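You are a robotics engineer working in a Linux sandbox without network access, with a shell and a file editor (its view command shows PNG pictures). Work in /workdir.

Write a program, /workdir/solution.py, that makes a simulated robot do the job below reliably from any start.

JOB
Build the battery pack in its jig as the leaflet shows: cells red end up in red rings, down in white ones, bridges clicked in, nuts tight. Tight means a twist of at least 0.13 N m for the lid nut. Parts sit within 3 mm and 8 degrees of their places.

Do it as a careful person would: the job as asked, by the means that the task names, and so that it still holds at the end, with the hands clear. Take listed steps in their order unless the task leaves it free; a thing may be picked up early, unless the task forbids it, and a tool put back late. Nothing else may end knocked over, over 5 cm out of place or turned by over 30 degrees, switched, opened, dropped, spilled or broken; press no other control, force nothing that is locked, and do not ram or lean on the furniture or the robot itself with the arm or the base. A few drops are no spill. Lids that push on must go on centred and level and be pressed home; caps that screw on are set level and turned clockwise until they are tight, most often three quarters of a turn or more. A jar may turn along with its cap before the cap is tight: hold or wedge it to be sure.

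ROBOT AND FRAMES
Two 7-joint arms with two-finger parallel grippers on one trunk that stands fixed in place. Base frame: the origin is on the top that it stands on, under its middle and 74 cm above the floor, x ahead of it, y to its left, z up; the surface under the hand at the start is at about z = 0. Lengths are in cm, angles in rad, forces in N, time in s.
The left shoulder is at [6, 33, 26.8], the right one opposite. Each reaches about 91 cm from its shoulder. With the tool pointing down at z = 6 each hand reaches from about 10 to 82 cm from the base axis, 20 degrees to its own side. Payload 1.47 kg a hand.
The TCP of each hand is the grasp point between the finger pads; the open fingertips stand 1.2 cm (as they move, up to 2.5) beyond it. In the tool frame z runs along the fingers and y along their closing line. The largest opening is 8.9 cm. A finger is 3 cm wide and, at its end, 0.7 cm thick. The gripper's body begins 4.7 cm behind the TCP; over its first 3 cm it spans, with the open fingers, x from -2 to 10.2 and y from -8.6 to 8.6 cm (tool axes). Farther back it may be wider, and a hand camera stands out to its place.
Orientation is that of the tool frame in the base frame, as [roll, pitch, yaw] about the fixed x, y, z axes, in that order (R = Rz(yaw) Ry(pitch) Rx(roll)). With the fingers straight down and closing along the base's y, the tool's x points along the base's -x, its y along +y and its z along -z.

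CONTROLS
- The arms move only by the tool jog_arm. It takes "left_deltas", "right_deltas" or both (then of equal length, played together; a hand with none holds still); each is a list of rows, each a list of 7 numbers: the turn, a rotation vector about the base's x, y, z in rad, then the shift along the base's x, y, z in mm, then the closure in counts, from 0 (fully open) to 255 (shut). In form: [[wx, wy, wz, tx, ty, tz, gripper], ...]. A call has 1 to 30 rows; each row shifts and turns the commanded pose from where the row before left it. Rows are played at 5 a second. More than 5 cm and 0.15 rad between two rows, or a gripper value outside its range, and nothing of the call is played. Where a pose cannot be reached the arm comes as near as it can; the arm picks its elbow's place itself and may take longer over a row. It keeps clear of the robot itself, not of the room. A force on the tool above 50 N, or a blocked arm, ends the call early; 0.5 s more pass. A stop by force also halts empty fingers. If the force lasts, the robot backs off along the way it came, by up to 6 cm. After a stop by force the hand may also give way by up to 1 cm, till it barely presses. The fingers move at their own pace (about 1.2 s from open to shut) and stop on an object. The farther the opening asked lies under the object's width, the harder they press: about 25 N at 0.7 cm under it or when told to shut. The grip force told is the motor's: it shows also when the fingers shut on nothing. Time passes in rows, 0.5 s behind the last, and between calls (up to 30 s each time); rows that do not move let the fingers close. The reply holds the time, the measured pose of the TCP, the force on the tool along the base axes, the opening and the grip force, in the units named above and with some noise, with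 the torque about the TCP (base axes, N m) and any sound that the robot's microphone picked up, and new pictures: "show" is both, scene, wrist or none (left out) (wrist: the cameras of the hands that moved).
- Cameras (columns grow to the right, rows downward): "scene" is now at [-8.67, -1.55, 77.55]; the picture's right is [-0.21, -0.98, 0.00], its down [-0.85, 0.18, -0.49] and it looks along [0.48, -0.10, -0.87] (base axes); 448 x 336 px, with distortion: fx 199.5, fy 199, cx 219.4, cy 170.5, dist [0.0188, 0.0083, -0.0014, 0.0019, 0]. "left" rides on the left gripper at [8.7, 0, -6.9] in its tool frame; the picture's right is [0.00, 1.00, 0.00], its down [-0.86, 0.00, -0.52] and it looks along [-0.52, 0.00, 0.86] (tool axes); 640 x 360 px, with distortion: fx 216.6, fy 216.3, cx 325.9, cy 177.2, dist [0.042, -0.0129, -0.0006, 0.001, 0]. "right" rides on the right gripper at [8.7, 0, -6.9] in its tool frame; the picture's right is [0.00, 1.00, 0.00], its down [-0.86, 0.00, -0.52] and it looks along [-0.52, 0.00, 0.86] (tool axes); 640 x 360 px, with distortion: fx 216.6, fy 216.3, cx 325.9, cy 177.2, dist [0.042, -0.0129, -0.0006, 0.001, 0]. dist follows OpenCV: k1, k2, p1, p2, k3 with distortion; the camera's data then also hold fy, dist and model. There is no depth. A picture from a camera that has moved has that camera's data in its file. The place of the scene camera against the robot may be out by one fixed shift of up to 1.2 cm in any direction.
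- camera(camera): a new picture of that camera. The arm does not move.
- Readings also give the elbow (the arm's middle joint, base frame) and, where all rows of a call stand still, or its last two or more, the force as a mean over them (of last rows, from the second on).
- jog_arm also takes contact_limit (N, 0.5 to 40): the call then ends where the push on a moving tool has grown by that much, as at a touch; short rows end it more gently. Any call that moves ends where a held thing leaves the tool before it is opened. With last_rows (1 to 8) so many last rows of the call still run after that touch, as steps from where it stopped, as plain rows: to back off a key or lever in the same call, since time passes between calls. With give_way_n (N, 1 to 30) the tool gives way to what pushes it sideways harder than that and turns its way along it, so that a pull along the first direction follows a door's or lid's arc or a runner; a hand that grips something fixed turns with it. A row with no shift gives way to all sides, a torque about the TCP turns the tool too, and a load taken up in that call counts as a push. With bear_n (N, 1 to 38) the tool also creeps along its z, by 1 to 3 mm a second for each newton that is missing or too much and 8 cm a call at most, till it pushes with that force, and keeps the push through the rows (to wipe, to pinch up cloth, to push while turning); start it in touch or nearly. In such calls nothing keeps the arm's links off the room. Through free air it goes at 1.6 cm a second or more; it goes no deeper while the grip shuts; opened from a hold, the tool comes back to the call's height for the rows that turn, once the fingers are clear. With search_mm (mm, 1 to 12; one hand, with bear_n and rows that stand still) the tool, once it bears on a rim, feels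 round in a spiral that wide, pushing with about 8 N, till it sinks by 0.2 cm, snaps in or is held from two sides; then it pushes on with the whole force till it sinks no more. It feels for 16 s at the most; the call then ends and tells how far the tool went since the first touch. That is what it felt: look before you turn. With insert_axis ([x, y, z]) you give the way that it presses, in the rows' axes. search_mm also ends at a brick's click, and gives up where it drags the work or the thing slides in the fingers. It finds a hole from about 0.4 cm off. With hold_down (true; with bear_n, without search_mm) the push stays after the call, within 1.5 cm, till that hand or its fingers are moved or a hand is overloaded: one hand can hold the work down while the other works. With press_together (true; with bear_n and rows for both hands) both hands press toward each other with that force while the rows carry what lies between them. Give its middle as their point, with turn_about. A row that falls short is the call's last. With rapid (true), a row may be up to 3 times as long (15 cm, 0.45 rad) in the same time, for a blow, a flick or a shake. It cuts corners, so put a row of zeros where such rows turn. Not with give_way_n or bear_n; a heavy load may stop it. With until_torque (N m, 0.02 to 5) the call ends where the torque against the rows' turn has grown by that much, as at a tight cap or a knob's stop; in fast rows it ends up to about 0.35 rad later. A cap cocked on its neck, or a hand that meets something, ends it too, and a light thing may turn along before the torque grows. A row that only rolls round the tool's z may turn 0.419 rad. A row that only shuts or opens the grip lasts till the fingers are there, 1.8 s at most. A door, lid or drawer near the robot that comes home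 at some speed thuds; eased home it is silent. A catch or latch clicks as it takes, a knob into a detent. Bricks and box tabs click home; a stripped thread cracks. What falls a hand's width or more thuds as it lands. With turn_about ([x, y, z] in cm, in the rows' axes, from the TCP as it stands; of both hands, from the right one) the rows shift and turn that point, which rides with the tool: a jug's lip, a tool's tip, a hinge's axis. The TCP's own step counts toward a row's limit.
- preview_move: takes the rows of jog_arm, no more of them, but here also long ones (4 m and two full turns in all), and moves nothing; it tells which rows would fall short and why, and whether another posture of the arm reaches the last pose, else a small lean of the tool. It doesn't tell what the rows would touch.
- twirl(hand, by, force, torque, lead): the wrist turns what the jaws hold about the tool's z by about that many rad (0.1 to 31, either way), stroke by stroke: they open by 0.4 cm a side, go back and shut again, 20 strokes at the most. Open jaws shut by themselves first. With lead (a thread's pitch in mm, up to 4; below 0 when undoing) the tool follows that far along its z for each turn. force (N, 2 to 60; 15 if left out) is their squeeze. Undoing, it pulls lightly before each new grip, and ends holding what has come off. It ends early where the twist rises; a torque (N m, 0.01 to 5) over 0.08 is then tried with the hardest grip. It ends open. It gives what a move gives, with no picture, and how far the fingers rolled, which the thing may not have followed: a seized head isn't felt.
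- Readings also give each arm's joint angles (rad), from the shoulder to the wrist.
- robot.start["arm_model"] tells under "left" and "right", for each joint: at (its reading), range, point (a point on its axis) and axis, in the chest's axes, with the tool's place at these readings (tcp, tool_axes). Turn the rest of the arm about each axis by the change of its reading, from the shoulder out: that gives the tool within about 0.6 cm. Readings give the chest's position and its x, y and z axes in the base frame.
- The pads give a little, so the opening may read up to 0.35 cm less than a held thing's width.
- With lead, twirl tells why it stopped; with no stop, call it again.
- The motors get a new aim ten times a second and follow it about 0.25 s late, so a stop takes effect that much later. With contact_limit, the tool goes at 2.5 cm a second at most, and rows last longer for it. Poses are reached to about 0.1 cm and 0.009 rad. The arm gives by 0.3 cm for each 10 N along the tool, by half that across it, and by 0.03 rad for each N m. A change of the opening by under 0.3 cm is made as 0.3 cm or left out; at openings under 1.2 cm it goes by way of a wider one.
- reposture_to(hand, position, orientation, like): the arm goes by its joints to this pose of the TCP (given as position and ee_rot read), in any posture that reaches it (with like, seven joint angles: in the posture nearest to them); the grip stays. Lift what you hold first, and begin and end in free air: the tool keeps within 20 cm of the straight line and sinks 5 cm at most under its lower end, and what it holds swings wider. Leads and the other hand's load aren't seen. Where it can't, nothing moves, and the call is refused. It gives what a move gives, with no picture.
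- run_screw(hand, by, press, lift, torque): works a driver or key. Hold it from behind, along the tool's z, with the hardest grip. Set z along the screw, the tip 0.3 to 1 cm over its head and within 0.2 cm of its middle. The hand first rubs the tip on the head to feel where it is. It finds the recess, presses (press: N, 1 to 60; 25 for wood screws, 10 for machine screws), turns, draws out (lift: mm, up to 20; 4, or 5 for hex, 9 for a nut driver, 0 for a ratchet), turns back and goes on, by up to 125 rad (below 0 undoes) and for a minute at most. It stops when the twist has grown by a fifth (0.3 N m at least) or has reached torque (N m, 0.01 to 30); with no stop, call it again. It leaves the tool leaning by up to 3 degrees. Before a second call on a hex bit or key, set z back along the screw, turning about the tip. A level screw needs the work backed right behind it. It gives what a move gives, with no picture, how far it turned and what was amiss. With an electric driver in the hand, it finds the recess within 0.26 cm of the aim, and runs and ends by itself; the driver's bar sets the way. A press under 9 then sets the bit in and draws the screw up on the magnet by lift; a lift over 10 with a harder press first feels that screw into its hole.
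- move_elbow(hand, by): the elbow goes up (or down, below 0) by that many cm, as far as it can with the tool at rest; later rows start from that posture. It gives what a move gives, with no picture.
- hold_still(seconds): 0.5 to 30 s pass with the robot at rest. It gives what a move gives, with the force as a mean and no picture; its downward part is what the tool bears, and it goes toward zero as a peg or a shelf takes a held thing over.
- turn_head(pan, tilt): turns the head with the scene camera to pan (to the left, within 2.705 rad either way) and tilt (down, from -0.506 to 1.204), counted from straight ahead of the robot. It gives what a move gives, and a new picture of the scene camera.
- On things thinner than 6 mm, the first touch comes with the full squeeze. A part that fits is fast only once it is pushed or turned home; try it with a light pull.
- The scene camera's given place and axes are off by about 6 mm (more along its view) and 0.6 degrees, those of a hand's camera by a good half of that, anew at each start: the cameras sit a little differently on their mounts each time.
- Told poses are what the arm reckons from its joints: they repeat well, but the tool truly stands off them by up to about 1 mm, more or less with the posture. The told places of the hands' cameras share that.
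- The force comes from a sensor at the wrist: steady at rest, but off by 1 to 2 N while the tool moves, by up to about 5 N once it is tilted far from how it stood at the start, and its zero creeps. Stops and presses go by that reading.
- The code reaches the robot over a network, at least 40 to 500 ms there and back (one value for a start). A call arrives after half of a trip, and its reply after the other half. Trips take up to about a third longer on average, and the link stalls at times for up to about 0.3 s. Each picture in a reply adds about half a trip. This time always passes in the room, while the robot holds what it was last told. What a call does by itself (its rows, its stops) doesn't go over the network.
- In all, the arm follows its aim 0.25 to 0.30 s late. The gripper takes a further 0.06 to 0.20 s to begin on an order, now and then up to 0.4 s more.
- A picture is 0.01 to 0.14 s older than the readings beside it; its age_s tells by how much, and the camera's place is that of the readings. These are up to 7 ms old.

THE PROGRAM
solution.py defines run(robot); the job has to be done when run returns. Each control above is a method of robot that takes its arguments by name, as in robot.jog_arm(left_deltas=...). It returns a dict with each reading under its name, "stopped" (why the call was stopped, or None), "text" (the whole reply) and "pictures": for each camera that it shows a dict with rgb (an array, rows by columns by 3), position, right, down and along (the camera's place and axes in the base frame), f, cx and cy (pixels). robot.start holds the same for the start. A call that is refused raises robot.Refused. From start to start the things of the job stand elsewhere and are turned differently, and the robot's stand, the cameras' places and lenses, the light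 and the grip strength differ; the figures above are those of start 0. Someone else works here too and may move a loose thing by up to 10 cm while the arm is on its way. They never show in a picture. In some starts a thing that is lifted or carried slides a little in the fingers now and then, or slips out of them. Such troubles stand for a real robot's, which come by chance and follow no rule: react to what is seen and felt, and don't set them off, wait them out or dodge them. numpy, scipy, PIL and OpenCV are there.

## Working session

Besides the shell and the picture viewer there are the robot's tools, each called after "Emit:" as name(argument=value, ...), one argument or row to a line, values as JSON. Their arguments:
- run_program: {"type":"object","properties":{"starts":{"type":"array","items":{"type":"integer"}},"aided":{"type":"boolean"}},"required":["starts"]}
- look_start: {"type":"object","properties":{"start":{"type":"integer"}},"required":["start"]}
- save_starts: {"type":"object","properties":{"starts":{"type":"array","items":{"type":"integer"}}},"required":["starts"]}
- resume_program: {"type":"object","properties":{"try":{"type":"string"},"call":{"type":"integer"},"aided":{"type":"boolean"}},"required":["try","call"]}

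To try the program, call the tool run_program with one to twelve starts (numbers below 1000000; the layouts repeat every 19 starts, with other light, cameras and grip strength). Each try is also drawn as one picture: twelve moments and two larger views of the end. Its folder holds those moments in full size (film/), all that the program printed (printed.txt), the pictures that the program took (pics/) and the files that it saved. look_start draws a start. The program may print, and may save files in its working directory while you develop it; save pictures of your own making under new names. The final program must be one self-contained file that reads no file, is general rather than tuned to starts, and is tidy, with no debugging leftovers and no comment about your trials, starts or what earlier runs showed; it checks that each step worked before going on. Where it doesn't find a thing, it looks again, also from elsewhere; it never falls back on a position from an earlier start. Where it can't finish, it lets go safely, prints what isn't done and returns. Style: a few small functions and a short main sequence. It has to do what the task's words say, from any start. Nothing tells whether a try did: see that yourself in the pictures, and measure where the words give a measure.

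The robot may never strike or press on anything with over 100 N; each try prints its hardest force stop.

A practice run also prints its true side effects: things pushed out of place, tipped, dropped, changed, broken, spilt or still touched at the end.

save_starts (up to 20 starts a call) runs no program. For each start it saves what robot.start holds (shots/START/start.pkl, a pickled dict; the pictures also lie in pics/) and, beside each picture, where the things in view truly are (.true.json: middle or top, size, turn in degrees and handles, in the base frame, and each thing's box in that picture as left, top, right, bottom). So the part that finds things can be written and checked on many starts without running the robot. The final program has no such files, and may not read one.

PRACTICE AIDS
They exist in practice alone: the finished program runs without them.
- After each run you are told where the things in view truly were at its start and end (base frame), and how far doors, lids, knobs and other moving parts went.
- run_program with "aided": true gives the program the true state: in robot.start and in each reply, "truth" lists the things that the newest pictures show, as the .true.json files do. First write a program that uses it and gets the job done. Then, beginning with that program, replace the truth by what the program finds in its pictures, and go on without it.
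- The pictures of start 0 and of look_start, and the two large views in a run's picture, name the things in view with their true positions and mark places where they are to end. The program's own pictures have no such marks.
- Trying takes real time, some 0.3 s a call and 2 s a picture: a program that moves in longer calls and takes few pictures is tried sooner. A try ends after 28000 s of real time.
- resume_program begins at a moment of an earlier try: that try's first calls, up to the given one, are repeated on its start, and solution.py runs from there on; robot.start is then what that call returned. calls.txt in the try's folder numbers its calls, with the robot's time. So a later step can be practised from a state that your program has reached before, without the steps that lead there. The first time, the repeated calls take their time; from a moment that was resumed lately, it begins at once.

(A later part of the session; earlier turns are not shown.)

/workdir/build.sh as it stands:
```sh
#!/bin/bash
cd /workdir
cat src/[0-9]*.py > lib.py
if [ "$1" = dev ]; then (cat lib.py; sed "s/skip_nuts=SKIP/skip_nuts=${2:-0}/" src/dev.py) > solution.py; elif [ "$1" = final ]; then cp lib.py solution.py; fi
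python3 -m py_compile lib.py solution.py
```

```bash
cd /workdir && ./build.sh && cat t23.py t16.py t32.py && cat src/30_vision.py
```

```text
"""offline planning test on the true layouts"""
from sim import *
import sys,time
KIND={'pack cell':CELLS,'upper cell hol':UPPERS,'contact bridge':BRIDGES,'protection boa':BOARDS,'pack lid':LIDS,'lid nut':NUTS}
def bench_of(n):
    b=Bench(Fake(n)); T=truth(n); L=[t for t in T if t[0].startswith('lower')][0][1]
    b.jig=b.pack=shift([*L[:2],.8])@spin(-np.pi/2); b.stack=lower_holder(['red','white']*3)
    for name,c,yaw,tl,_ in T:
        if name not in KIND: continue
        k=KIND[name]; r=UP if tl<60 else OVER if tl>120 else k.rests[2]
        f=shift(c)@spin(np.radians(yaw+90*(k is BRIDGES or (k is CELLS and tl==90))))@pose(r[:3,:3])@shift(-k.shape.middle)
        if k is NUTS and tl>20: f=shift(c)@pose(rot(Y*np.radians(tl)))@shift(-k.shape.middle)
        else: f=settled(b,k,f)
        b.parts.append(Part(k,f))
    return b
def lean(T): return round(np.degrees(angle(T[:3,2],-Z)))
def desc(m): return f"{m.arm.side[0]}{m.cost:.1f}"+(f"/g{m.grasp.cost:.1f}" if m.grasp.cost else '')+(f"<{lean(m.part.frame@m.turn@m.grasp.frame)},{lean(m.goal@m.grasp.frame)}>" if lean(m.part.frame@m.turn@m.grasp.frame)+lean(m.goal@m.grasp.frame) else '')
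def go(n):
    b=bench_of(n); out=[]; t0=time.time(); b.arms[1].parked=True
    for kind,seat in seats(['red','white']*3):
        for it in range(3):
            parts = [part for part in b.loose(kind) if kind is not NUTS or part.frame[2, 2] > 0.998]
            grasps = [grasp for grasp in kind.grasps if grasp.cost < (0.1 if kind is NUTS else 3) and (seat @ grasp.frame)[2, 2] < -0.8]
            m=plan(b,parts,b.pack@seat@kind.turns,grasps)
            if m:
                out.append(kind.name[:2]+':'+desc(m)); b.parts.remove(m.part); m.arm.parked=False; m.arm.other.parked=True; break
            rest=kind.rests[int(seat[2,2]<0)]; p=sorted(b.loose(kind), key=lambda part: angle(part.frame[2, :3], rest[2, :3]))[0]; B=berths(b,kind,rest,p); t1=time.time()
            m=plan(b,[p],B,kind.grasps)
            if m: out.append(f'[RELAY {kind.name} {p.middle.round()} {desc(m)} to {m.goal[:2,3].round()} {time.time()-t1:.0f}s]'); p.frame=m.goal; continue
            m,g=plan_handover(b,p,rest)
            if m: out.append(f'[HANDOVER {kind.name} {p.middle.round()} {desc(m)} g{g.cost:.1f} {time.time()-t1:.0f}s]'); p.frame=B[0]; continue
            out.append(f'[NONE {kind.name} {p.middle.round()} {len(B)}]'); b.parts.remove(p); break
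        b.stack=Shape(*b.stack.solids,*kind.shape.placed(seat))
    print(n,f'{time.time()-t0:.0f}s',*[o for o in out if len(sys.argv)>1 or not re.fullmatch(r'..:.[0-4]\.\d',o)],flush=True)
if __name__=='__main__':
    from multiprocessing import Pool
    Pool(2).map(go,[int(a) for a in sys.argv[1:]] or range(19),1)
from t10 import *
import sys
M=pickle.load(open('mounts.pkl','rb'))
KIND={'pack cell':CELLS,'upper cell holder':UPPERS,'contact bridge':BRIDGES,'protection board':BOARDS,'pack lid':LIDS,'lid nut':NUTS}
def alltruth(V):
    T={}
    for v in V:
        for t in v.truth:
            if t['name'] in KIND: T[(t['name'],*np.round(t['centre']))]=t
    return list(T.values())
def tilt(f): return np.degrees(angle(f[:3,2],Z))
def go(run,verbose=None):
    b=Bench(); b.pack=M[run]['pack']; b.stack=lower_holder(['red','white']*3); V=views_of(run,b,M[run]); T=alltruth(V); t0=time.time(); log=[]
    LOG.clear(); log=LOG
    adopt(b,V,CELLS,6,[b.pack@shift([*c,0])@r for c in CUPS for r in CELLS.rests[:2]])
    for kind,n in((UPPERS,1),(LIDS,1),(BOARDS,1),(CELLS,6-len(b.parts)),(BRIDGES,3),(NUTS,2)): adopt(b,V,kind,n,guesses(b,V,kind,n+(kind is NUTS),apply(b.pack,[0,-9,0]),(28,42)))
    o=[]
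    for t in T:
        c=[p for p in b.parts if p.kind is KIND[t['name']]]; p=min(c,key=lambda p:norm(p.middle-t['centre']),default=None)
        e=norm(p.middle-t['centre']) if p else 99; m=[l[3] for l in log if p and l[4] is p.frame]
        if e>.4 or abs(tilt(p.frame)-t['tilt'])>4 or m[0]<.4: o.append(f"{KIND[t['name']].name} {t['centre']} t{t['tilt']}: "+(f"e={e:.2f} t{tilt(p.frame):.0f} m={m[0]:.2f}" if e<3 else 'MISSED'))
    false=[f'{l[0].name} {l[3]:.2f}' for l in log if l[3]>.2 and min([norm(apply(l[4],l[0].shape.middle)-t['centre']) for t in T],default=9)>4]
    print(run[-2:],f'{time.time()-t0:.0f}s',len(b.parts),'; '.join(o),'FALSE' if false else '',*false,flush=True)
    if verbose: print(LOG2)
    for l in log:
        if l[0].name==verbose: print(f'  {l[1]:.2f}',apply(l[2],l[0].shape.middle),f't{tilt(l[2]):.0f} -> {l[3]:.2f}',apply(l[4],l[0].shape.middle),f't{tilt(l[4]):.0f}')
    return b,V,log
if __name__=='__main__':
    from multiprocessing import Pool
    if len(sys.argv)>1: go([r for r in RUNS if r.endswith(sys.argv[1])][0],sys.argv[2])
    else: 
        def f(r): go(r)
        Pool(2).map(f,RUNS,1)
from t23 import *
b=bench_of(4); b.parts=[p for p in b.parts if p.kind is NUTS][:1]; p=b.parts[0]
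for tilt in (0.75,np.pi/2,np.pi):
  for place,yaw in (((38,-3,.8),0.3),((20,12,.8),2),((14,-8,0),-1)):
    p.frame=shift(place)@spin(yaw)@grounded(NUT,pose(rot(Y*tilt))); t=time.time(); out=None
    for ln in [0]+[l for l in (.52,1.83) if l<tilt-.4]:
        m=plan(b,[p],berths(b,NUTS,grounded(NUT,pose(rot(Y*ln))),p),NUTS.grasps)
        if m: out=(ln,desc(m)); break
    print(round(tilt,2),place,out,round(time.time()-t,1))


# ---------------------------------------------------------------- seeing

def tone(rgb):
    """Two hue figures and the brightness of colours that are told relative to the jig's grey."""
    return np.log(np.asarray(rgb, "f4") + 0.06) @ np.array([[1, 0, 1 / 3], [-1, -1, 1 / 3], [0, 1, 1 / 3]], "f4")


TONES = {name: tone(rgb) for name, rgb in COLOURS.items()}
SCATTER = np.vstack([np.zeros(9), np.random.default_rng(0).normal(size=(39, 9))])


def likeness(tones, ideal):
    """How well tones match ideal ones, from 0 to 1, allowing for shade and for paler or deeper hues."""
    red, blue, light = np.moveaxis(ideal.astype("f4") + 1e-4, -1, 0)
    depth = np.hypot(red, blue)
    redder, bluer, lighter = tones[..., 0] - red, tones[..., 1] - blue, tones[..., 2] - light
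    along = (redder * red + bluer * blue) / depth / np.maximum(0.05 + 0.28 * depth, 0.12)
    across = (redder * blue - bluer * red) / depth / (0.12 + 0.08 * depth)
    return np.exp(-0.5 * (along ** 2 + across ** 2 + (lighter / (0.3 + 0.15 * (light < -0.6))) ** 2))


def paint(shape, frame, solids, faces):
    """The tones that faces of a posed shape should have: darker the less they look up, nan if unknown."""
    shade = 0.55 * (1 - np.clip(shape.FACES @ frame[2, :3], 0, 1))[faces] * (solids >= 0)
    return np.array([TONES[colour] for colour in shape.colours])[solids] - np.outer(shade, Z)


class View:
    """A picture with its camera's pose and the bodies that may hide things in it."""

    def __init__(self, picture, mount=np.eye(4), grey=None):
        axes = np.column_stack([picture[name] for name in ("right", "down", "along")])
        self.told = pose(rot(rotvec(axes)), picture["position"])
        self.camera = self.told @ mount
        self.focal = np.array([picture["f"], picture.get("fy", picture["f"])])
        self.centre = np.array([picture["cx"], picture["cy"]])
        self.lens = np.array(picture.get("dist", np.zeros(5)), float)
        self.rgb = cv2.GaussianBlur(np.asarray(picture["rgb"], "f4"), (0, 0), 0.6)
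        self.size = np.array(self.rgb.shape[1::-1])
        self.grey = np.full(3, 138.0) if grey is None else grey
        self.hand = []
        self.scene = []

    def pixels(self, points):
        """Pixels of points that are given in the camera's frame."""
        x, y = (np.clip(points[..., axis] / np.maximum(points[..., 2], 1e-3), -2, 2) for axis in (0, 1))
        k1, k2, p1, p2, k3 = self.lens
        square = np.minimum(x * x + y * y, 3.5)
        swell = 1 + square * (k1 + square * (k2 + square * k3)) + 2 * (p2 * x + p1 * y)
        return np.stack([x * swell + square * p2, y * swell + square * p1], -1) * self.focal + self.centre

    def project(self, points):
        return self.pixels(apply(inv(self.camera), points))

    def rays(self, pixels):
        """Directions in the base frame in which pixels look."""
        points = np.c_[(pixels - self.centre) / self.focal, np.ones(len(pixels))]
        for _ in range(5):
            points[:, :2] += (pixels - self.pixels(points)) / self.focal
        return unit(points) @ self.camera[:3, :3].T

    def shows(self, pixels, margin=3):
        return ((pixels > margin) & (pixels < self.size - 1 - margin)).all(-1)

    def colour_at(self, pixels):
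        grid = np.asarray(pixels, "f4").reshape(-1, pixels.shape[-2], 2)
        found = cv2.remap(self.rgb, grid, None, cv2.INTER_LINEAR, borderMode=cv2.BORDER_REPLICATE)
        return found.reshape(*pixels.shape[:-1], 3) / self.grey.astype("f4")

    def depth(self, rays, bodies):
        """How far each ray runs before it meets one of the bodies."""
        nearest = np.full(len(rays), np.inf)
        for shape, frame in bodies:
            sight = apply(frame, shape.middle) - self.camera[:3, 3]
            close = sight @ sight - (rays @ sight) ** 2 < shape.radius ** 2
            if close.any():
                eye = apply(inv(frame), self.camera[:3, 3])
                nearest[close] = np.minimum(nearest[close], shape.cast(eye, rays[close] @ frame[:3, :3])[0])
        return nearest

    def balance(self, points):
        """Takes the plate's grey from those of the points that show it."""
        pixels = self.project(points)
        colours = self.colour_at(pixels)[self.shows(pixels)] * self.grey
        tones = tone(colours / 138)
        plain = (norm(tones[:, :2]) < 0.25) & (tones[:, 2] > -0.55)
        if plain.sum() > 40:
            self.grey = np.median(colours[plain], 0)

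    def unexplained(self, colour):
        """Two layers: how well each pixel matches the colour, and whether it is free of known bodies."""
        free = np.ones(self.rgb.shape[:2], "u1")
        for index, (shape, frame) in enumerate(self.hand + self.scene):
            for name, dims, (ring, _) in zip(shape.colours, shape.dims, shape.outlines):
                points = apply(inv(self.camera) @ frame, np.vstack([ring + Z * level for level in dims[5:]]))
                if (index < len(self.hand) or name == colour) and points[:, 2].min() > 0.5:
                    cv2.fillConvexPoly(free, cv2.convexHull(self.pixels(points).round().astype("i4")), 0)
        free = cv2.erode(free, np.ones((3, 3), "u1"))
        tones = tone(self.rgb / self.grey)
        shades = (0, 0.6) if colour in ("teal", "red", "orange") else (0,)
        match = np.max([likeness(tones, TONES[colour] - shade * Z) for shade in shades], 0)
        match *= match > np.maximum(likeness(tones, TONES["mat"]), likeness(tones, TONES["plate"] - 0.1 * Z))
        return np.dstack([match * free, free]).astype("f4")

    def sees(self, points, slack=0.25):
        """Which points lie in the picture with nothing known in front of them."""
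        sight = points - self.camera[:3, 3]
        free = self.depth(unit(sight), self.hand + self.scene) > norm(sight) - slack
        return free & self.shows(self.project(points))


def visible_edges(shape, view, frame):
    """Edge points of a posed shape that show in a view, their normals there and the tones to each side."""
    eye = apply(inv(frame), view.camera[:3, 3])
    points, tangents, owner = shape.rims(eye)
    sight, distance = unit(points - eye), norm(points - eye)
    across = unit(np.cross(sight, tangents)) / view.focal[0]
    rays = np.vstack([sight + across * step for step in (-2.2, -0.7, 0.7, 2.2)])
    depths, solids, faces = (found.reshape(4, -1) for found in shape.cast(eye, rays))
    colour, capped = shape.colours[solids], faces >= 16
    crease = (capped[1] != capped[2]) & (capped[0] == capped[1]) & (capped[2] == capped[3])
    crease &= (colour[0] == colour[1]) & (colour[2] == colour[3]) & (colour[1] != "unknown")
    keep = ((colour[1] != colour[2]) | crease) & (solids[1:3] == owner).any(0)
    keep &= ((solids == owner) | (depths > distance - 0.35))[1:3].all(0)
    points, tangents, across = points[keep], tangents[keep], across[keep] * distance[keep, None]
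    pixels = view.project(apply(frame, points))
    along = unit(view.project(apply(frame, points + 0.01 * tangents)) - pixels)
    normals = along[:, ::-1] * [1, -1]
    normals *= np.sign(((view.project(apply(frame, points + across)) - pixels) * normals).sum(1))[:, None]
    free = view.sees(apply(frame, np.vstack([points - 2 * across, points + 2 * across]))).reshape(2, -1).all(0)
    before, after = (paint(shape, frame, solids[side], faces[side])[keep][free] for side in (1, 2))
    return points[free], pixels[free], normals[free], before, after


def match_edges(shape, view, frame, reach):
    """Visible edge points, their normals in the picture, and how far along these edges show, with what merit."""
    points, pixels, normals, before, after = visible_edges(shape, view, frame)
    if not len(points):
        return points, normals, np.zeros((0, 3)), np.zeros((0, 3))
    steps = np.arange(-2 * reach - 4, 2 * reach + 5) / 2
    line, along = pixels[:, None] + steps[:, None] * normals[:, None], normals[:, None, ::-1] * [1, -1]
    profile = sum(view.colour_at(line + side * along) for side in (-1, 0, 1)) / 3
    tones, roots = tone(profile), np.sqrt(profile)
    slope, sharp = norm(roots[:, 5:-3] - roots[:, 3:-5]), norm(profile[:, 5:-3] - profile[:, 3:-5])
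    merit = slope / (slope + 0.08) * np.pad((slope[:, 1:-1] >= slope[:, :-2]) & (slope[:, 1:-1] > slope[:, 2:]),
                                            ((0, 0), (1, 1)))
    shadow = np.concatenate([(tones[:, 2 * reach] - before)[:, 2], (tones[:, -1 - 2 * reach] - after)[:, 2]])
    shadow = np.clip(np.median([0, *shadow[np.isfinite(shadow)]]), -0.6, 0.1) * Z
    for ideal, own, other in ((before, tones[:, :-8], tones[:, 8:]), (after, tones[:, 8:], tones[:, :-8])):
        here, there = (likeness(side - shadow, ideal[:, None]) for side in (own, other))
        merit *= np.nan_to_num((0.1 + 0.9 * np.sqrt(here)) * np.clip(1 + 2 * (here - there), 0.1, 1), nan=1.0)
    best = np.argsort(-merit[:, 1:-1], axis=1)[:, :3] + 1
    left, middle, right = (np.take_along_axis(sharp, best + step, 1) for step in (-1, 0, 1))
    fine = np.clip(0.5 * (left - right) / np.minimum(left - 2 * middle + right, -1e-6), -1, 1)
    return points, normals, steps[best + 4] + fine / 2, np.take_along_axis(merit, best, 1)


def consensus(slopes, offsets, merits, numbers, reach):
    """The change of the numbers that brings the most edge points onto edges, and the share of them that it does.

    The numbers count in their spreads. Several first guesses are refined side by side.
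    """
    guesses = SCATTER[:len(SCATTER) if reach > 2 else 1, :len(numbers)]
    changes = guesses / np.hypot(1, norm(slopes.T) / np.sqrt(len(slopes)) * 2.5 / reach)
    for scale in np.linspace(max(1, reach / 4), max(0.4, reach / 8), 6):
        weights = merits / (1 + ((offsets - (changes @ slopes.T)[..., None]) / scale) ** 2) ** 2
        stiffness = (slopes.T * weights.sum(2)[:, None]) @ slopes + np.eye(len(numbers))
        changes = np.linalg.solve(stiffness, (dot(weights, offsets) @ slopes - numbers)[..., None])[..., 0]
    hits = (np.minimum(merits / 0.3, 1) * np.exp(-0.5 * (offsets - (changes @ slopes.T)[..., None]) ** 2)).max(2)
    best = np.argmax(hits.sum(1) - dot(numbers + changes, numbers + changes))
    return changes[best], float(hits[best].mean())


def adjust(shape, views, place, spread, reaches):
    """Fits numbers to the pictures. place(numbers) gives the shape's pose and each view's camera."""
    def positions(numbers):
        frame, cameras = place(numbers @ steps)
        return np.concatenate([dot(view.pixels(apply(inv(camera) @ frame, points)), normals)
                               for view, camera, (points, normals, _, _) in zip(views, cameras, matches)])

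    steps = np.diag(spread)[np.flatnonzero(spread)]
    numbers, support = np.zeros(len(steps)), 0.0
    for reach in reaches:
        frame, cameras = place(numbers @ steps)
        for view, camera in zip(views, cameras):
            view.camera = camera
        matches = [match_edges(shape, view, frame, reach) for view in views]
        offsets, merits = (np.vstack(column) for column in list(zip(*matches))[2:])
        if len(merits) < 8:
            return numbers @ steps, 0.0
        here = positions(numbers)
        slopes = np.array([positions(numbers + step) - here for step in np.eye(len(steps)) / 100]).T * 100
        change, support = consensus(slopes, offsets, merits, numbers, reach)
        numbers += change
    return numbers @ steps, support


def fit(shape, views, frame, spread, reaches=(6, 3, 2), axes=np.eye(3)):
    """The pose near frame that the pictures show, and the share of its edges that they bear out.

    The spread tells how freely it may shift along and turn about each of the axes.
    """
    def place(numbers):
        step = np.r_[axes @ numbers[:3], axes @ numbers[3:]]
        return nudged(frame, step, apply(frame, shape.middle)), [view.camera for view in views]

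    numbers, support = adjust(shape, views, place, spread, reaches)
    return place(numbers)[0], support


def colouring(shape, views, frame):
    """How well the pictures show each of the shape's main colours at a pose, from 0 to 1."""
    matches, colours = [np.zeros(0)], [[]]
    for view in views:
        corners = view.project(apply(frame, list(itertools.product(*zip(shape.low, shape.high)))))
        low, high = np.maximum(corners.min(0), 2), np.minimum(corners.max(0), view.size - 3)
        if (high - low).min() < 2:
            continue
        step = max(1.0, np.sqrt(np.prod(high - low) / 1500))
        pixels = np.mgrid[low[0]:high[0]:step, low[1]:high[1]:step].reshape(2, -1).T
        rays = view.rays(pixels)
        distance, solids, faces = shape.cast(apply(inv(frame), view.camera[:3, 3]), rays @ frame[:3, :3])
        match = likeness(tone(view.colour_at(pixels)), paint(shape, frame, solids, faces))
        seen = (view.depth(rays, view.hand + view.scene) > distance - 0.25) & np.isfinite(match)
        matches.append(np.minimum(match[seen] / 0.3, 1))
        colours.append(shape.colours[solids[seen]])
    matches, colours = np.concatenate(matches), np.concatenate(colours)
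    shares = [matches[colours == colour].mean() for colour in set(colours) if np.mean(colours == colour) > 0.06]
    return float(np.prod(shares) ** (1 / len(shares))) if len(matches) > 20 else 0.0
```

```bash
cd /workdir && ./build.sh dev 0 && ./build.sh && (OMP_NUM_THREADS=1 timeout 550 python3 t23.py 2>&1 | cut -c1-260)
```

```text
1 6s ce:l2.1/g0.3<15,15>
0 6s ce:l2.1/g0.3<15,15> [RELAY bridge [ 31. -15.   2.] l4.4/g2.3<15,15> to [ 26. -16.] 1s] bo:l2.1<7,0>
2 10s [HANDOVER cell [19. 25.  1.] l7.7/g4.3<30,64> g0.0 4s] br:l5.1/g2.0 br:r6.9/g2.1<15,15>
3 11s [RELAY cell [12. 19.  1.] l14.6/g6.1<33,60> to [26. 22.] 1s] ce:l2.2/g0.3<15,15> br:l4.4/g2.1<14,0> [RELAY bridge [22. -2.  2.] l6.3/g2.3<30,30> to [36.  8.] 2s] bo:l1.7<17,0> li:l2.9<1,0> [RELAY nut [34. -3.  1.] l4.1/g1.8 to [38. 10.] 2s]
5 4s up:l1.5<9,0>
4 10s ce:l2.3/g0.3<15,15> ce:r2.8/g0.3<15,15> br:r3.9/g2.0 br:r5.4/g2.0<15,0> br:l7.8/g2.1<16,15> [RELAY nut [35.  8.  1.] l3.4/g1.8 to [38. -6.] 3s]
6 6s [RELAY bridge [ 15. -19.   1.] l5.5/g2.3<15,15> to [41.  6.] 2s] li:r3.6<1,0>
7 6s ce:l2.8/g0.3<15,15> [RELAY bridge [ 22. -21.   1.] l5.0/g2.3<14,15> to [26. -6.] 1s]
9 11s ce:r3.5/g0.3<15,15> br:r3.6/g2.0 [RELAY bridge [  1. -20.   1.] r8.0/g4.3<30,30> to [36.  8.] 2s] [RELAY bridge [23. -3.  2.] r5.1/g3.8 to [36. 20.] 1s] bo:l3.3<18,0> [RELAY nut [41. -7.  1.] l8.3/g4.1<0,45> to [38. 20.] 1s]
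8 14s br:l4.9/g1.8 [RELAY bridge [ 20. -42.   2.] r6.5/g2.3<15,15> to [36.  0.] 3s] [RELAY nut [34. -9.  1.] r4.6/g1.8<15,15> to [38. 10.] 4s]
11 7s ce:r4.4/g0.3<15,15> br:r3.2/g2.0 br:l4.8<3,0>
10 8s ce:l2.5/g0.3<15,15> [RELAY bridge [  7. -20.   1.] r8.9/g4.3<30,30> to [36.  8.] 2s] [RELAY bridge [ 18. -26.   1.] l8.2/g4.4<18,30> to [ 21. -16.] 1s]
13 6s ce:l2.3/g0.3<15,15> br:l6.2/g2.1<15,15>
12 8s ce:l2.1/g0.3<15,15> br:l3.6/g2.0 [RELAY bridge [ 20. -37.   2.] l5.8/g2.3<15,15> to [36.  6.] 2s]
14 4s br:l3.9/g2.0
15 8s br:r6.8/g2.1<15,15> [RELAY nut [ 39. -13.   1.] r3.6/g1.8 to [42.  6.] 2s] [RELAY nut [ 46. -10.   1.] r5.8/g2.3<8,30> to [42. 14.] 0s]
16 8s ce:l2.3/g0.3<15,15> ce:r3.2/g0.3<15,15> up:r1.7<6,0> br:r3.2/g2.0 [HANDOVER bridge [ 15. -14.   1.] l8.9/g6.0<0,45> g0.0 1s] bo:l0.8<9,0>
17 8s [HANDOVER bridge [ 19. -30.   1.] l12.9/g8.7<15,86> g0.0 1s] [RELAY nut [40. -4.  1.] r3.6/g1.5 to [42.  6.] 3s]
18 7s ce:l2.3/g0.3<15,15> [RELAY bridge [ 22. -24.   1.] l5.0/g2.3<8,15> to [41. 16.] 0s] [HANDOVER bridge [20. -0.  1.] l5.4/g3.6<0,45> g0.0 2s]
```

Emit:
run_program(
  starts=[80,84,85,91],
  aided=true,
)

```text
start 80: the program ran to its end; ended at 1490 s after 670 calls; force stops 1, the hardest at 83 N; side effects: pack base tipped; pack base was pushed out of place; picture: runs/018_start80/film.png
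truly, at the start (base frame, cm): pack cell middle [21.8, 30.5, 4.1], turned -81.0 degrees; pack cell middle [22.3, 22.5, 4.1], turned -90.0 degrees; pack cell middle [22.3, 18.0, 4.1], turned -90.0 degrees; pack cell middle [27.8, 27.0, 4.1], turned -90.0 degrees; pack cell middle [27.8, 22.5, 4.1], turned -90.0 degrees; pack cell middle [27.8, 18.0, 4.1], turned -90.0 degrees; upper cell holder middle [35.7, 23.5, 2.1], turned -90.0 degrees; protection board middle [29.3, -11.5, 2.9], turned -90.0 degrees; pack lid middle [36.5, -11.5, 1.5], turned -90.0 degrees; contact bridge middle [16.0, -4.0, 1.2], turned -138.0 degrees; contact bridge middle [19.6, 2.9, 1.5], turned 178.0 degrees; contact bridge middle [15.7, -19.3, 1.2], turned 122.0 degrees; lid nut middle [34.9, 8.4, 1.5], turned 149.0 degrees; lid nut middle [34.8, -0.7, 1.5], turned 75.0 degrees; battery pack leaflet middle [57.3, 3.8, 13.3], turned -88.0 degrees; lower cell holder middle [28.5, 5.5, 6.1], turned -90.0 degrees
truly, at the end (base frame, cm): pack cell middle [30.7, -2.1, 4.7], turned 39.0 degrees; pack cell middle [33.6, -0.1, 9.9], turned -156.0 degrees; pack cell middle [30.9, -2.3, 9.9], turned -146.0 degrees; pack cell middle [30.8, -2.2, 7.3], turned -170.0 degrees; upper cell holder middle [34.4, -3.9, 7.2], turned 133.0 degrees; protection board middle [35.9, -5.8, 7.0], turned 136.0 degrees; pack lid middle [35.9, -5.6, 7.1], turned 129.0 degrees; contact bridge middle [34.6, -4.2, 4.6], turned 140.0 degrees; contact bridge middle [34.7, -4.3, 7.2], turned 121.0 degrees; lid nut middle [37.0, -22.2, 1.5], turned -78.0 degrees; lid nut middle [36.9, -7.0, 12.2], turned 40.0 degrees; red work t-shirt middle [27.7, -41.2, 4.4], its own corners (two of the hem, then the upper outer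 ends) [[18.4, -42.0, 0.3], [28.7, -39.4, 0.2], [19.6, -53.7, 1.2], [20.9, -35.3, 0.1]], the middle of its top edge [38.6, -44.4, 0.4], 12% lying open; yellow bench cloth middle [48.7, 74.5, 2.4], its own corners [[55.2, 77.3, 0.2], [55.7, 68.5, 2.1], [42.9, 67.1, 1.4], [55.3, 85.6, 0.1]], 17% lying open
Trying again: stopped in row 1 (left hand): the force on the tool changed by as much as was asked.
Trying again: stopped in row 9 (left hand): the held thing left the tool.
Trying again: a nut did not go into its place.
Trying again: stopped in row 13 (left hand): the force on the tool passed its limit at 83 N (the readings are from after the stop).
Trying again: a nut did not go into its place.
Trying again: a nut did not go into its place.
Trying again: a nut did not go into its place.
Trying again: a nut did not go into its place.
Trying again: a nut did not go into its place.
Trying again: a nut did not go into its place.
Trying again: a nut did not go into its place.
Trying again: a nut did not go into its place.
Trying again: a nut did not go into its place.
Trying again: a nut did not go into its place.
Stopped because a nut could not be fitted. Not done: nut, tightening the nuts.
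real 2060 built 12

start 84: the program ran to its end; ended at 968 s after 264 calls; force stops 0; side effects: none; picture: runs/018_start84/film.png
truly, at the start (base frame, cm): pack cell middle [19.0, 9.5, 4.1], turned -30.0 degrees; pack cell middle [22.3, 2.5, 4.1], turned -90.0 degrees; pack cell middle [22.3, -2.0, 4.1], turned -90.0 degrees; pack cell middle [27.8, 7.0, 4.1], turned -90.0 degrees; pack cell middle [27.8, 2.5, 4.1], turned -90.0 degrees; pack cell middle [27.8, -2.0, 4.1], turned -90.0 degrees; upper cell holder middle [35.0, 13.8, 2.1], turned -165.0 degrees; protection board middle [29.3, -31.5, 2.9], turned -90.0 degrees; pack lid middle [38.7, -38.5, 1.5], turned 75.0 degrees; contact bridge middle [17.1, -18.6, 1.5], turned 14.0 degrees; contact bridge middle [20.1, -42.2, 1.5], turned -14.0 degrees; contact bridge middle [21.0, -29.7, 1.5], turned 83.0 degrees; lid nut middle [34.5, -9.0, 1.5], turned -169.0 degrees; lid nut middle [35.1, -15.3, 1.5], turned 140.0 degrees; battery pack leaflet middle [55.0, -7.0, 13.3], turned -86.0 degrees; lower cell holder middle [28.5, -14.5, 6.1], turned -90.0 degrees
truly, at the end (base frame, cm): pack cell middle [30.3, -17.0, 4.4], turned -104.0 degrees; upper cell holder middle [28.6, -14.5, 7.9], turned 90.0 degrees; protection board middle [28.6, -14.5, 10.3], turned -90.0 degrees; pack lid middle [28.5, -14.5, 10.1], turned -90.0 degrees; contact bridge middle [28.6, -11.9, 8.4], turned 90.0 degrees; contact bridge middle [28.6, -17.1, 8.4], turned 90.0 degrees; contact bridge middle [28.6, -14.5, 8.4], turned 90.0 degrees; lid nut middle [28.5, -19.7, 11.5], turned 86.0 degrees; lid nut middle [28.5, -9.3, 11.5], turned -137.0 degrees; red work t-shirt middle [27.7, -61.2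, 4.4], its own corners (two of the hem, then the upper outer ends) [[18.4, -62.0, 0.3], [28.7, -59.4, 0.2], [19.6, -73.7, 1.2], [20.9, -55.3, 0.1]], the middle of its top edge [38.6, -64.4, 0.4], 12% lying open
Trying again: a bridge did not click in.
The pack is built.
real 1680 built 14

start 85: the program ran to its end; ended at 845 s after 257 calls; force stops 0; side effects: none; picture: runs/018_start85/film.png
truly, at the start (base frame, cm): pack cell middle [7.5, 18.0, 3.3], turned 131.0 degrees; pack cell middle [22.3, 12.5, 4.1], turned -90.0 degrees; pack cell middle [22.3, 8.0, 4.1], turned -90.0 degrees; pack cell middle [27.8, 17.0, 4.1], turned -90.0 degrees; pack cell middle [27.8, 12.5, 4.1], turned -90.0 degrees; pack cell middle [27.8, 8.0, 4.1], turned -90.0 degrees; upper cell holder middle [38.8, 12.8, 2.1], turned 84.0 degrees; protection board middle [26.8, -23.7, 2.7], turned 79.0 degrees; pack lid middle [38.4, -25.7, 1.5], turned 71.0 degrees; contact bridge middle [19.6, -9.7, 1.5], turned 12.0 degrees; contact bridge middle [1.3, -20.4, 0.7], turned -73.0 degrees; contact bridge middle [22.8, -3.2, 1.5], turned 174.0 degrees; lid nut middle [41.2, -7.1, 1.0], turned 5.0 degrees; lid nut middle [34.9, -5.5, 1.5], turned -101.0 degrees; battery pack leaflet middle [57.9, -9.0, 13.3], turned -90.0 degrees; lower cell holder middle [28.5, -4.5, 6.1], turned -90.0 degrees
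truly, at the end (base frame, cm): pack cell middle [30.3, -4.4, 4.4], turned 100.0 degrees; pack cell middle [26.8, -7.1, 4.4], turned -92.0 degrees; pack cell middle [30.3, -1.8, 4.4], turned -88.0 degrees; pack cell middle [26.8, -4.4, 4.5], turned -90.0 degrees; pack cell middle [26.8, -1.8, 4.5], turned -106.0 degrees; pack cell middle [30.3, -7.0, 4.4], turned -134.0 degrees; upper cell holder middle [28.6, -4.4, 7.9], turned 90.0 degrees; protection board middle [28.6, -4.5, 10.3], turned -90.0 degrees; pack lid middle [28.6, -4.5, 10.1], turned -90.0 degrees; contact bridge middle [28.6, -4.4, 8.4], turned -90.0 degrees; contact bridge middle [28.6, -7.0, 8.4], turned -90.0 degrees; contact bridge middle [28.6, -1.8, 8.4], turned 90.0 degrees; lid nut middle [28.5, -9.7, 11.5], turned -122.0 degrees; lid nut middle [28.5, 0.7, 11.5], turned -43.0 degrees; red work t-shirt middle [27.7, -51.2, 4.4], its own corners (two of the hem, then the upper outer ends) [[18.4, -52.0, 0.3], [28.7, -49.4, 0.2], [19.6, -63.7, 1.2], [20.9, -45.3, 0.1]], the middle of its top edge [38.6, -54.4, 0.4], 12% lying open; yellow bench cloth middle [48.7, 64.5, 2.4], its own corners [[55.2, 67.3, 0.2], [55.7, 58.5, 2.1], [42.9, 57.1, 1.4], [55.3, 75.6, 0.1]], 17% lying open
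The pack is built.
real 1421 built 14

start 91: the program ran to its end; ended at 819 s after 246 calls; force stops 0; side effects: none; picture: runs/018_start91/film.png
truly, at the start (base frame, cm): pack cell middle [25.3, 15.5, 4.1], turned -46.0 degrees; pack cell middle [27.3, 7.5, 4.1], turned -90.0 degrees; pack cell middle [27.3, 3.0, 4.1], turned -90.0 degrees; pack cell middle [32.8, 12.0, 4.1], turned -90.0 degrees; pack cell middle [35.4, 7.2, 4.1], turned -84.0 degrees; pack cell middle [32.8, 3.0, 4.1], turned -90.0 degrees; upper cell holder middle [40.6, 17.6, 2.1], turned -93.0 degrees; protection board middle [32.8, -38.7, 1.9], turned 83.0 degrees; pack lid middle [44.0, -31.3, 1.5], turned 89.0 degrees; contact bridge middle [23.7, -36.9, 1.5], turned -103.0 degrees; contact bridge middle [15.3, -14.9, 0.7], turned 95.0 degrees; contact bridge middle [30.2, -26.1, 1.5], turned 17.0 degrees; lid nut middle [46.4, -9.6, 1.0], turned 65.0 degrees; lid nut middle [39.3, -13.3, 1.5], turned 9.0 degrees; lower cell holder middle [33.5, -9.5, 6.1], turned -90.0 degrees; battery assembly jig middle [33.5, -9.5, 1.1], turned -90.0 degrees
truly, at the end (base frame, cm): pack cell middle [31.8, -12.1, 4.4], turned -67.0 degrees; pack cell middle [31.8, -6.9, 4.5], turned -90.0 degrees; pack cell middle [35.3, -6.9, 4.5], turned -90.0 degrees; pack cell middle [31.8, -9.5, 4.5], turned -93.0 degrees; pack cell middle [35.3, -9.5, 4.4], turned -100.0 degrees; pack cell middle [35.3, -12.1, 4.4], turned -107.0 degrees; upper cell holder middle [33.6, -9.5, 8.0], turned -90.0 degrees; protection board middle [33.6, -9.5, 10.3], turned -91.0 degrees; pack lid middle [33.6, -9.5, 10.1], turned -90.0 degrees; contact bridge middle [33.6, -12.1, 8.4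], turned 90.0 degrees; contact bridge middle [33.6, -9.5, 8.4], turned 90.0 degrees; contact bridge middle [33.5, -6.9, 8.4], turned 91.0 degrees; lid nut middle [33.5, -14.7, 11.5], turned -44.0 degrees; lid nut middle [33.5, -4.3, 11.5], turned -156.0 degrees; red work t-shirt middle [32.7, -56.2, 4.4], its own corners (two of the hem, then the upper outer ends) [[23.4, -57.0, 0.3], [33.7, -54.4, 0.2], [24.6, -68.7, 1.2], [25.9, -50.3, 0.1]], the middle of its top edge [43.6, -59.3, 0.4], 12% lying open
The pack is built.
real 1407 built 14
```

```bash
cd /workdir
grep -n "SEATED" runs/018_start80/log.txt | tail -3; awk '/SEATED.*lid/{f=1} f' runs/018_start80/log.txt | cut -c1-230 | head -70
```

```text
130: 492.5 #190 SEATED True 0.89 0.95 board [28.41  5.54 10.3 ] t0 y-89.8 err [-0.09  0.14 -0.  ] t0 y-89.0
138: 518.8 #201 SEATED True 0.88 0.99 lid [28.43  5.47 10.1 ] t0 y-89.6 err [-0.07  0.07  0.  ] t0 y-90.0
162: 594.9 #231 SEATED False 0.11 0.03 nut [28.28 10.65 11.45] t0 y-89.7 err [-6.62  2.25  9.95] t0 y149.0
 518.8 #201 SEATED True 0.88 0.99 lid [28.43  5.47 10.1 ] t0 y-89.6 err [-0.07  0.07  0.  ] t0 y-90.0
 518.8 #201 plan left cost 1.5 g0.0 w2.18 lean 0,0 yaw -14,-15 from [34.75 -0.69  1.45]
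 524.8 #202 refresh True [0.13 0.01] [0.64, 0.88, 0.85, 0.84] nut [34.62 -0.67  1.45] t0 y1.6 err [-0.18  0.03 -0.05] t0 y75.0
 532.3 #206 grip 2.21
 536.6 #208 inspect [-0.   0.1 -0. ] [ 0.    0.01 -0.  ] [0.75, 0.74, 0.07, 0.09] nut [28.43 10.62 14.17] t0 y165.6 err [-0.17  0.02 -0.03] t1 y73.0
 540.6 #211 line_up pack [28.31  5.43] -89.66 0.52 resid [ 0.03 -0.02]
 541.8 #212 borne 0.36
 543.9 #213     left jog_arm {'contact_limit': 3.0} stopped in row 7 (left hand): the force on the tool changed by as much [28.26 10.75 14.  ] F [-0.5  1.2 -0.1] w 2.21
 543.9 #213 lower 0.35
 543.9 #213 lead_in True 0.35 [-0.5  1.2 -0.1]
 548.7 #216 borne -0.29
 553.6 #217 inspect [0.   0.03 0.  ] [ 0.01 -0.13  0.  ] [0.48, 0.48, 0.17, 0.13] nut [28.27 10.56 14.24] t0 y165.0 err [-0.23 -0.04  0.04] t17 y70.0
 556.7 #219     left jog_arm {'contact_limit': 10} stopped in row 1 (left hand): the force on the tool changed by as much [28.22 10.82 16.32] F [-0.5  1.2 -2.6] w 2.21
 556.7 #219 line_up TROUBLE stopped in row 1 (left hand): the force on the tool changed by as much as was asked; the commanded pose now lies on the row's line, as far along as the tool got
 556.7 #219 attempt TROUBLE stopped in row 1 (left hand): the force on the tool changed by as much as was asked; the commanded pose now lies on the row's line, as far along as the tool got
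 556.7 #219 recover
 558.8 #220 set_down
 561.2 #221     left jog_arm {} stopped in row 9 (left hand): the held thing left the tool; the comman [37.31 -6.41 16.33] F [-0.2  0.4 -0.3] w 0.0
 561.2 #221 travel TROUBLE stopped in row 9 (left hand): the held thing left the tool; the commanded pose is now the measured one
 561.2 #221 set_down TROUBLE stopped in row 9 (left hand): the held thing left the tool; the commanded pose is now the measured one
 561.2 #221 recover TROUBLE stopped in row 9 (left hand): the held thing left the tool; the commanded pose is now the measured one
 561.2 #221 recover
 564.5 #223 regain
 593.3 #230     left reposture_to {} None [22.73 10.68 24.54] F [ 0.4  0.7 -0.4] w 8.84
 594.9 #231 SEATED False 0.11 0.03 nut [28.28 10.65 11.45] t0 y-89.7 err [-6.62  2.25  9.95] t0 y149.0
 594.9 #231 spot 4 missing ['nut']
 594.9 #231 search
 602.4 #232 spot 1 missing []
 602.4 #232    new nut [-7.74  2.39  0.65] t0 y0.0
 602.4 #232 plan left cost 1.4 g0.0 w2.18 lean 0,0 yaw -0,0 from [34.7   8.45  1.45]
 609.1 #233 refresh True [0.03 0.  ] [0.2, 0.18, 0.93, 0.93] nut [34.72  8.43  1.45] t0 y-0.2 err [-0.18  0.03 -0.05] t0 y149.0
 616.3 #237 grip 2.21
 620.2 #239 inspect [-0.02  0.09  0.  ] [-0.01  0.1   0.  ] [0.67, 0.67, 0.06, 0.09] nut [28.25 10.58 14.11] t0 y-179.8 err [-0.25 -0.02 -0.09] t1 y150.0
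 624.1 #242 line_up pack [28.31  5.43] -89.66 0.19 resid [0.05 0.  ]
 625.3 #243 borne 0.50
 628.1 #244 lower -0.52
 628.1 #244 lead_in True -0.52 [-0.1  0.7 -0.4]
 633.0 #247 borne 0.71
 638.0 #248 inspect [-0.   -0.01  0.  ] [-0.01 -0.02  0.  ] [0.66, 0.66, 0.06, 0.07] nut [28.31 10.61 14.18] t0 y-179.7 err [-0.19  0.01 -0.02] t1 y150.0
 642.0 #251 line_up pack [28.31  5.43] -89.66 0.19 resid [0.03 0.01]
 643.2 #252 borne 0.52
 646.0 #253 lower -0.49
 646.0 #253 lead_in True -0.49 [-0.2  0.  -0.2]
 650.8 #256 borne 0.52
 655.9 #257 inspect [-0.  0. -0.] [-0.01  0.09  0.  ] [0.67, 0.67, 0.06, 0.07] nut [28.2  10.6  14.11] t0 y-179.9 err [-0.2  -0.   -0.09] t1 y150.0
 660.0 #260 line_up pack [28.31  5.43] -89.66 0.19 resid [ 0.   -0.03]
 661.2 #261 borne 0.38
 664.2 #262 lower -0.52
 664.2 #262 lead_in True -0.52 [-0.1  0.3 -0.5]
 669.0 #265 borne 0.61
 669.0 #265 attempt TROUBLE a nut did not go into its place
 669.0 #265 recover
 671.1 #266 set_down
 674.4 #267     left jog_arm {} stopped in row 13 (left hand): the force on the tool passed its limit  [38.71 -8.25 15.79] F [-0.1  0.2  0.2] w 2.21
 674.4 #267 travel TROUBLE stopped in row 13 (left hand): the force on the tool passed its limit at 83 N (the readings are from after the stop); the commanded pose is now the measured one
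 674.4 #267 set_down TROUBLE stopped in row 13 (left hand): the force on the tool passed its limit at 83 N (the readings are from after the stop); the commanded pose is now the measured one
 674.4 #267 recover TROUBLE stopped in row 13 (left hand): the force on the tool passed its limit at 83 N (the readings are from after the stop); the commanded pose is now the measured one
 674.4 #267 recover
 676.5 #268 set_down
 684.8 #270     left jog_arm {'contact_limit': 4} stopped in row 18 (left hand): the force on the tool changed by as muc [37.27 20.48  3.34] F [0.  0.6 0.2] w 2.21
 689.3 #273 plan left cost 1.4 g0.0 w2.18 lean 0,0 yaw -75,-90 from [37.28 20.51  1.45]
 692.0 #274 refresh True [0.27 0.01] [0.07, 0.19, 0.91, 0.91] nut [37.1  20.31  1.45] t0 y89.6 err [-0.2   0.01 -0.05] t0 y59.0
 700.4 #279 grip 2.12
 704.7 #281 inspect [ 0.   0.2 -0. ] [ 0.01 -0.03 -0.  ] [0.66, 0.64, 0.22, 0.13] nut [28.   10.66 14.11] t0 y90.6 err [-0.2   0.06  0.01] t1 y45.0
 709.7 #285 line_up pack [28.31  5.43] -89.66 0.13 resid [-0.06 -0.  ]
 710.9 #286 borne 0.51
 713.9 #287 lower -0.55
 713.9 #287 lead_in True -0.55 [-0.1  0.7 -0.3]
 718.7 #290 borne 0.40
 723.8 #291 inspect [0.   0.02 0.  ] [-0.01  0.02  0.  ] [0.69, 0.68, 0.27, 0.11] nut [28.13 10.64 14.08] t0 y90.0 err [-0.27  0.04 -0.02] t1 y44.0
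```

```bash
cd /workdir && cat sh.sh; ./sh.sh 018_start80 212 220 left | cut -c1-420; grep -h -A0 "borne\|twirl\|lead_in\|lower" runs/018_start8[45]/log.txt runs/018_start91/log.txt | grep -B2 -A3 "borne" | cut -c1-200
```

```text
#!/bin/bash
# sh.sh run from to side
awk -v a="^#$2 " -v b="^#$3 " '$0~a{p=1} $0~b{p=0} p' runs/$1/replies.txt | grep -v "^left_\|^right_\|^chest\|^head\|^picture\|^truth" | cut -c1-${5:-260} | grep -v "^$"
awk -v a="^#$2 " -v b="^#$3 " '$0~a{p=1} $0~b{p=0} p' runs/$1/replies.txt | grep "$4_position\|$4_joint\|$4_ee_rot" | paste - - - | sed 's/\(left\|right\)_//g'
#212 left hold_still {'seconds': 0.6} clock: 541.8
#213 left jog_arm {'left_deltas': 11, 'show': 'none', 'contact_limit': 3.0} clock: 543.9
left joints allow a turn about the tool's z of: [4.363, -3.316]
stopped in row 7 (left hand): the force on the tool changed by as much as was asked; the commanded pose now lies on the row's line, as far along as the tool got
#214 left jog_arm {'left_deltas': 8, 'show': 'none', 'bear_n': 4, 'insert_axis': [0, 0, -1], 'give_way_n': 3, 'turn_about': [0.05136579332540947, -0.0915044070230806, -2.849057930885481]} clock: 546.1
left joints allow a turn about the tool's z of: [2.269, -5.411]
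#215 left jog_arm {'left_deltas': 4, 'show': 'none'} clock: 547.5
left joints allow a turn about the tool's z of: [2.269, -5.411]
#216 left hold_still {'seconds': 0.6} clock: 548.7
#217 left jog_arm {'left_deltas': 21, 'show': 'wrist'} clock: 553.6
left joints allow a turn about the tool's z of: [4.538, -3.316]
#218 left jog_arm {'left_deltas': 2, 'show': 'none'} clock: 555.6
left joints allow a turn about the tool's z of: [4.538, -3.316]
#219 left jog_arm {'left_deltas': 2, 'show': 'none', 'contact_limit': 10} clock: 556.7
left joints allow a turn about the tool's z of: [4.538, -3.316]
stopped in row 1 (left hand): the force on the tool changed by as much as was asked; the commanded pose now lies on the row's line, as far along as the tool got
position: [28.26, 10.72, 15.11]	ee_rot: [3.138, -0.002, -0.253]	joint angles: [0.478, -0.454, 0.307, 2.691, 0.175, 0.888, 0.391]
position: [28.26, 10.75, 14.0]	ee_rot: [3.136, -0.002, -0.253]	joint angles: [0.476, -0.429, 0.312, 2.71, 0.176, 0.845, 0.391]
position: [28.52, 10.88, 13.94]	ee_rot: [-3.135, 0.002, -2.354]	joint angles: [0.826, -0.408, -0.049, 2.714, -0.03, 0.829, -1.553]
position: [28.44, 10.85, 13.99]	ee_rot: [-3.131, 0.003, -2.353]	joint angles: [0.824, -0.414, -0.045, 2.717, -0.03, 0.827, -1.548]
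position: [28.43, 10.85, 13.99]	ee_rot: [-3.131, 0.003, -2.353]	joint angles: [0.824, -0.414, -0.045, 2.717, -0.03, 0.827, -1.55]
position: [28.24, 10.67, 16.44]	ee_rot: [3.138, 0.004, -0.263]	joint angles: [0.442, -0.478, 0.335, 2.663, 0.194, 0.946, 0.363]
position: [28.2, 10.76, 16.37]	ee_rot: [-3.14, -0.005, -0.255]	joint angles: [0.44, -0.487, 0.342, 2.672, 0.192, 0.937, 0.375]
position: [28.22, 10.82, 16.32]	ee_rot: [-3.136, -0.002, -0.255]	joint angles: [0.438, -0.483, 0.344, 2.669, 0.188, 0.942, 0.379]
 631.3 #201 lower 0.03
--
 658.7 #213 borne 0.42
--
 661.2 #214 lower 0.35
 661.2 #214 lead_in True 0.35 [-0.6  0.3  0.5]
 666.6 #217 borne 5.48
 726.9 #219     right twirl {} None [28.51 -9.2  13.85] F [-0.7  0.7 -0.2] w 3.24
--
 782.6 #242 borne 0.57
--
 784.9 #243 lower 0.36
 784.9 #243 lead_in True 0.36 [-0.9 -0.2 -0.1]
 790.4 #246 borne 4.22
 850.2 #248     right twirl {} None [ 28.49 -19.67  13.78] F [-0.8  0.8 -0.7] w 3.24
--
 909.5 #254     right twirl {} the twist at the wrist rose to the torque asked for [ 28.52 -19.62  13.74] F [-0.6  0.1 -0.1] w 3.37
--
 495.2 #190 lower -0.01
--
 521.2 #203 borne 0.39
--
 523.6 #204 lower 0.27
 523.6 #204 lead_in True 0.27 [0.3 0.  0. ]
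 528.4 #207 borne 6.45
 589.7 #209     left twirl {} None [28.45  0.77 13.89] F [-0.1  0.  -0.3] w 3.25
--
 647.1 #231 borne 0.18
--
 649.3 #232 lower 0.57
 651.1 #233 lead_in True 0.35 [-3.2  0.6  2.7]
 656.8 #236 borne 2.03
 718.1 #238     left twirl {} None [28.34 -9.66 13.83] F [-0.2 -0.3 -0.3] w 3.28
--
 778.3 #246     left twirl {} the twist at the wrist rose to the torque asked for [28.4  -9.73 13.79] F [-0.1 -0.3  0. ] w 3.25
--
 462.6 #168 lower 0.02
--
 515.8 #191 borne 0.16
--
 517.9 #192 lower 0.32
 517.9 #192 lead_in True 0.32 [0.6 0.1 0.2]
 523.0 #195 borne 0.99
 582.3 #197     right twirl {} None [33.56 -4.32 13.77] F [0.4 0.1 0.2] w 3.28
--
 642.3 #222 borne 0.06
--
 644.5 #223 lower 0.51
 646.4 #224 lead_in True 0.29 [-0.9 -3.2  3.6]
 651.5 #227 borne 2.85
 703.8 #229     right twirl {} None [ 33.53 -14.62  13.83] F [0.4 0.5 0. ] w 3.24
--
 760.9 #235     right twirl {} the twist at the wrist rose to the torque asked for [ 33.55 -14.77  13.64] F [0.6 0.5 0. ] w 3.24
```

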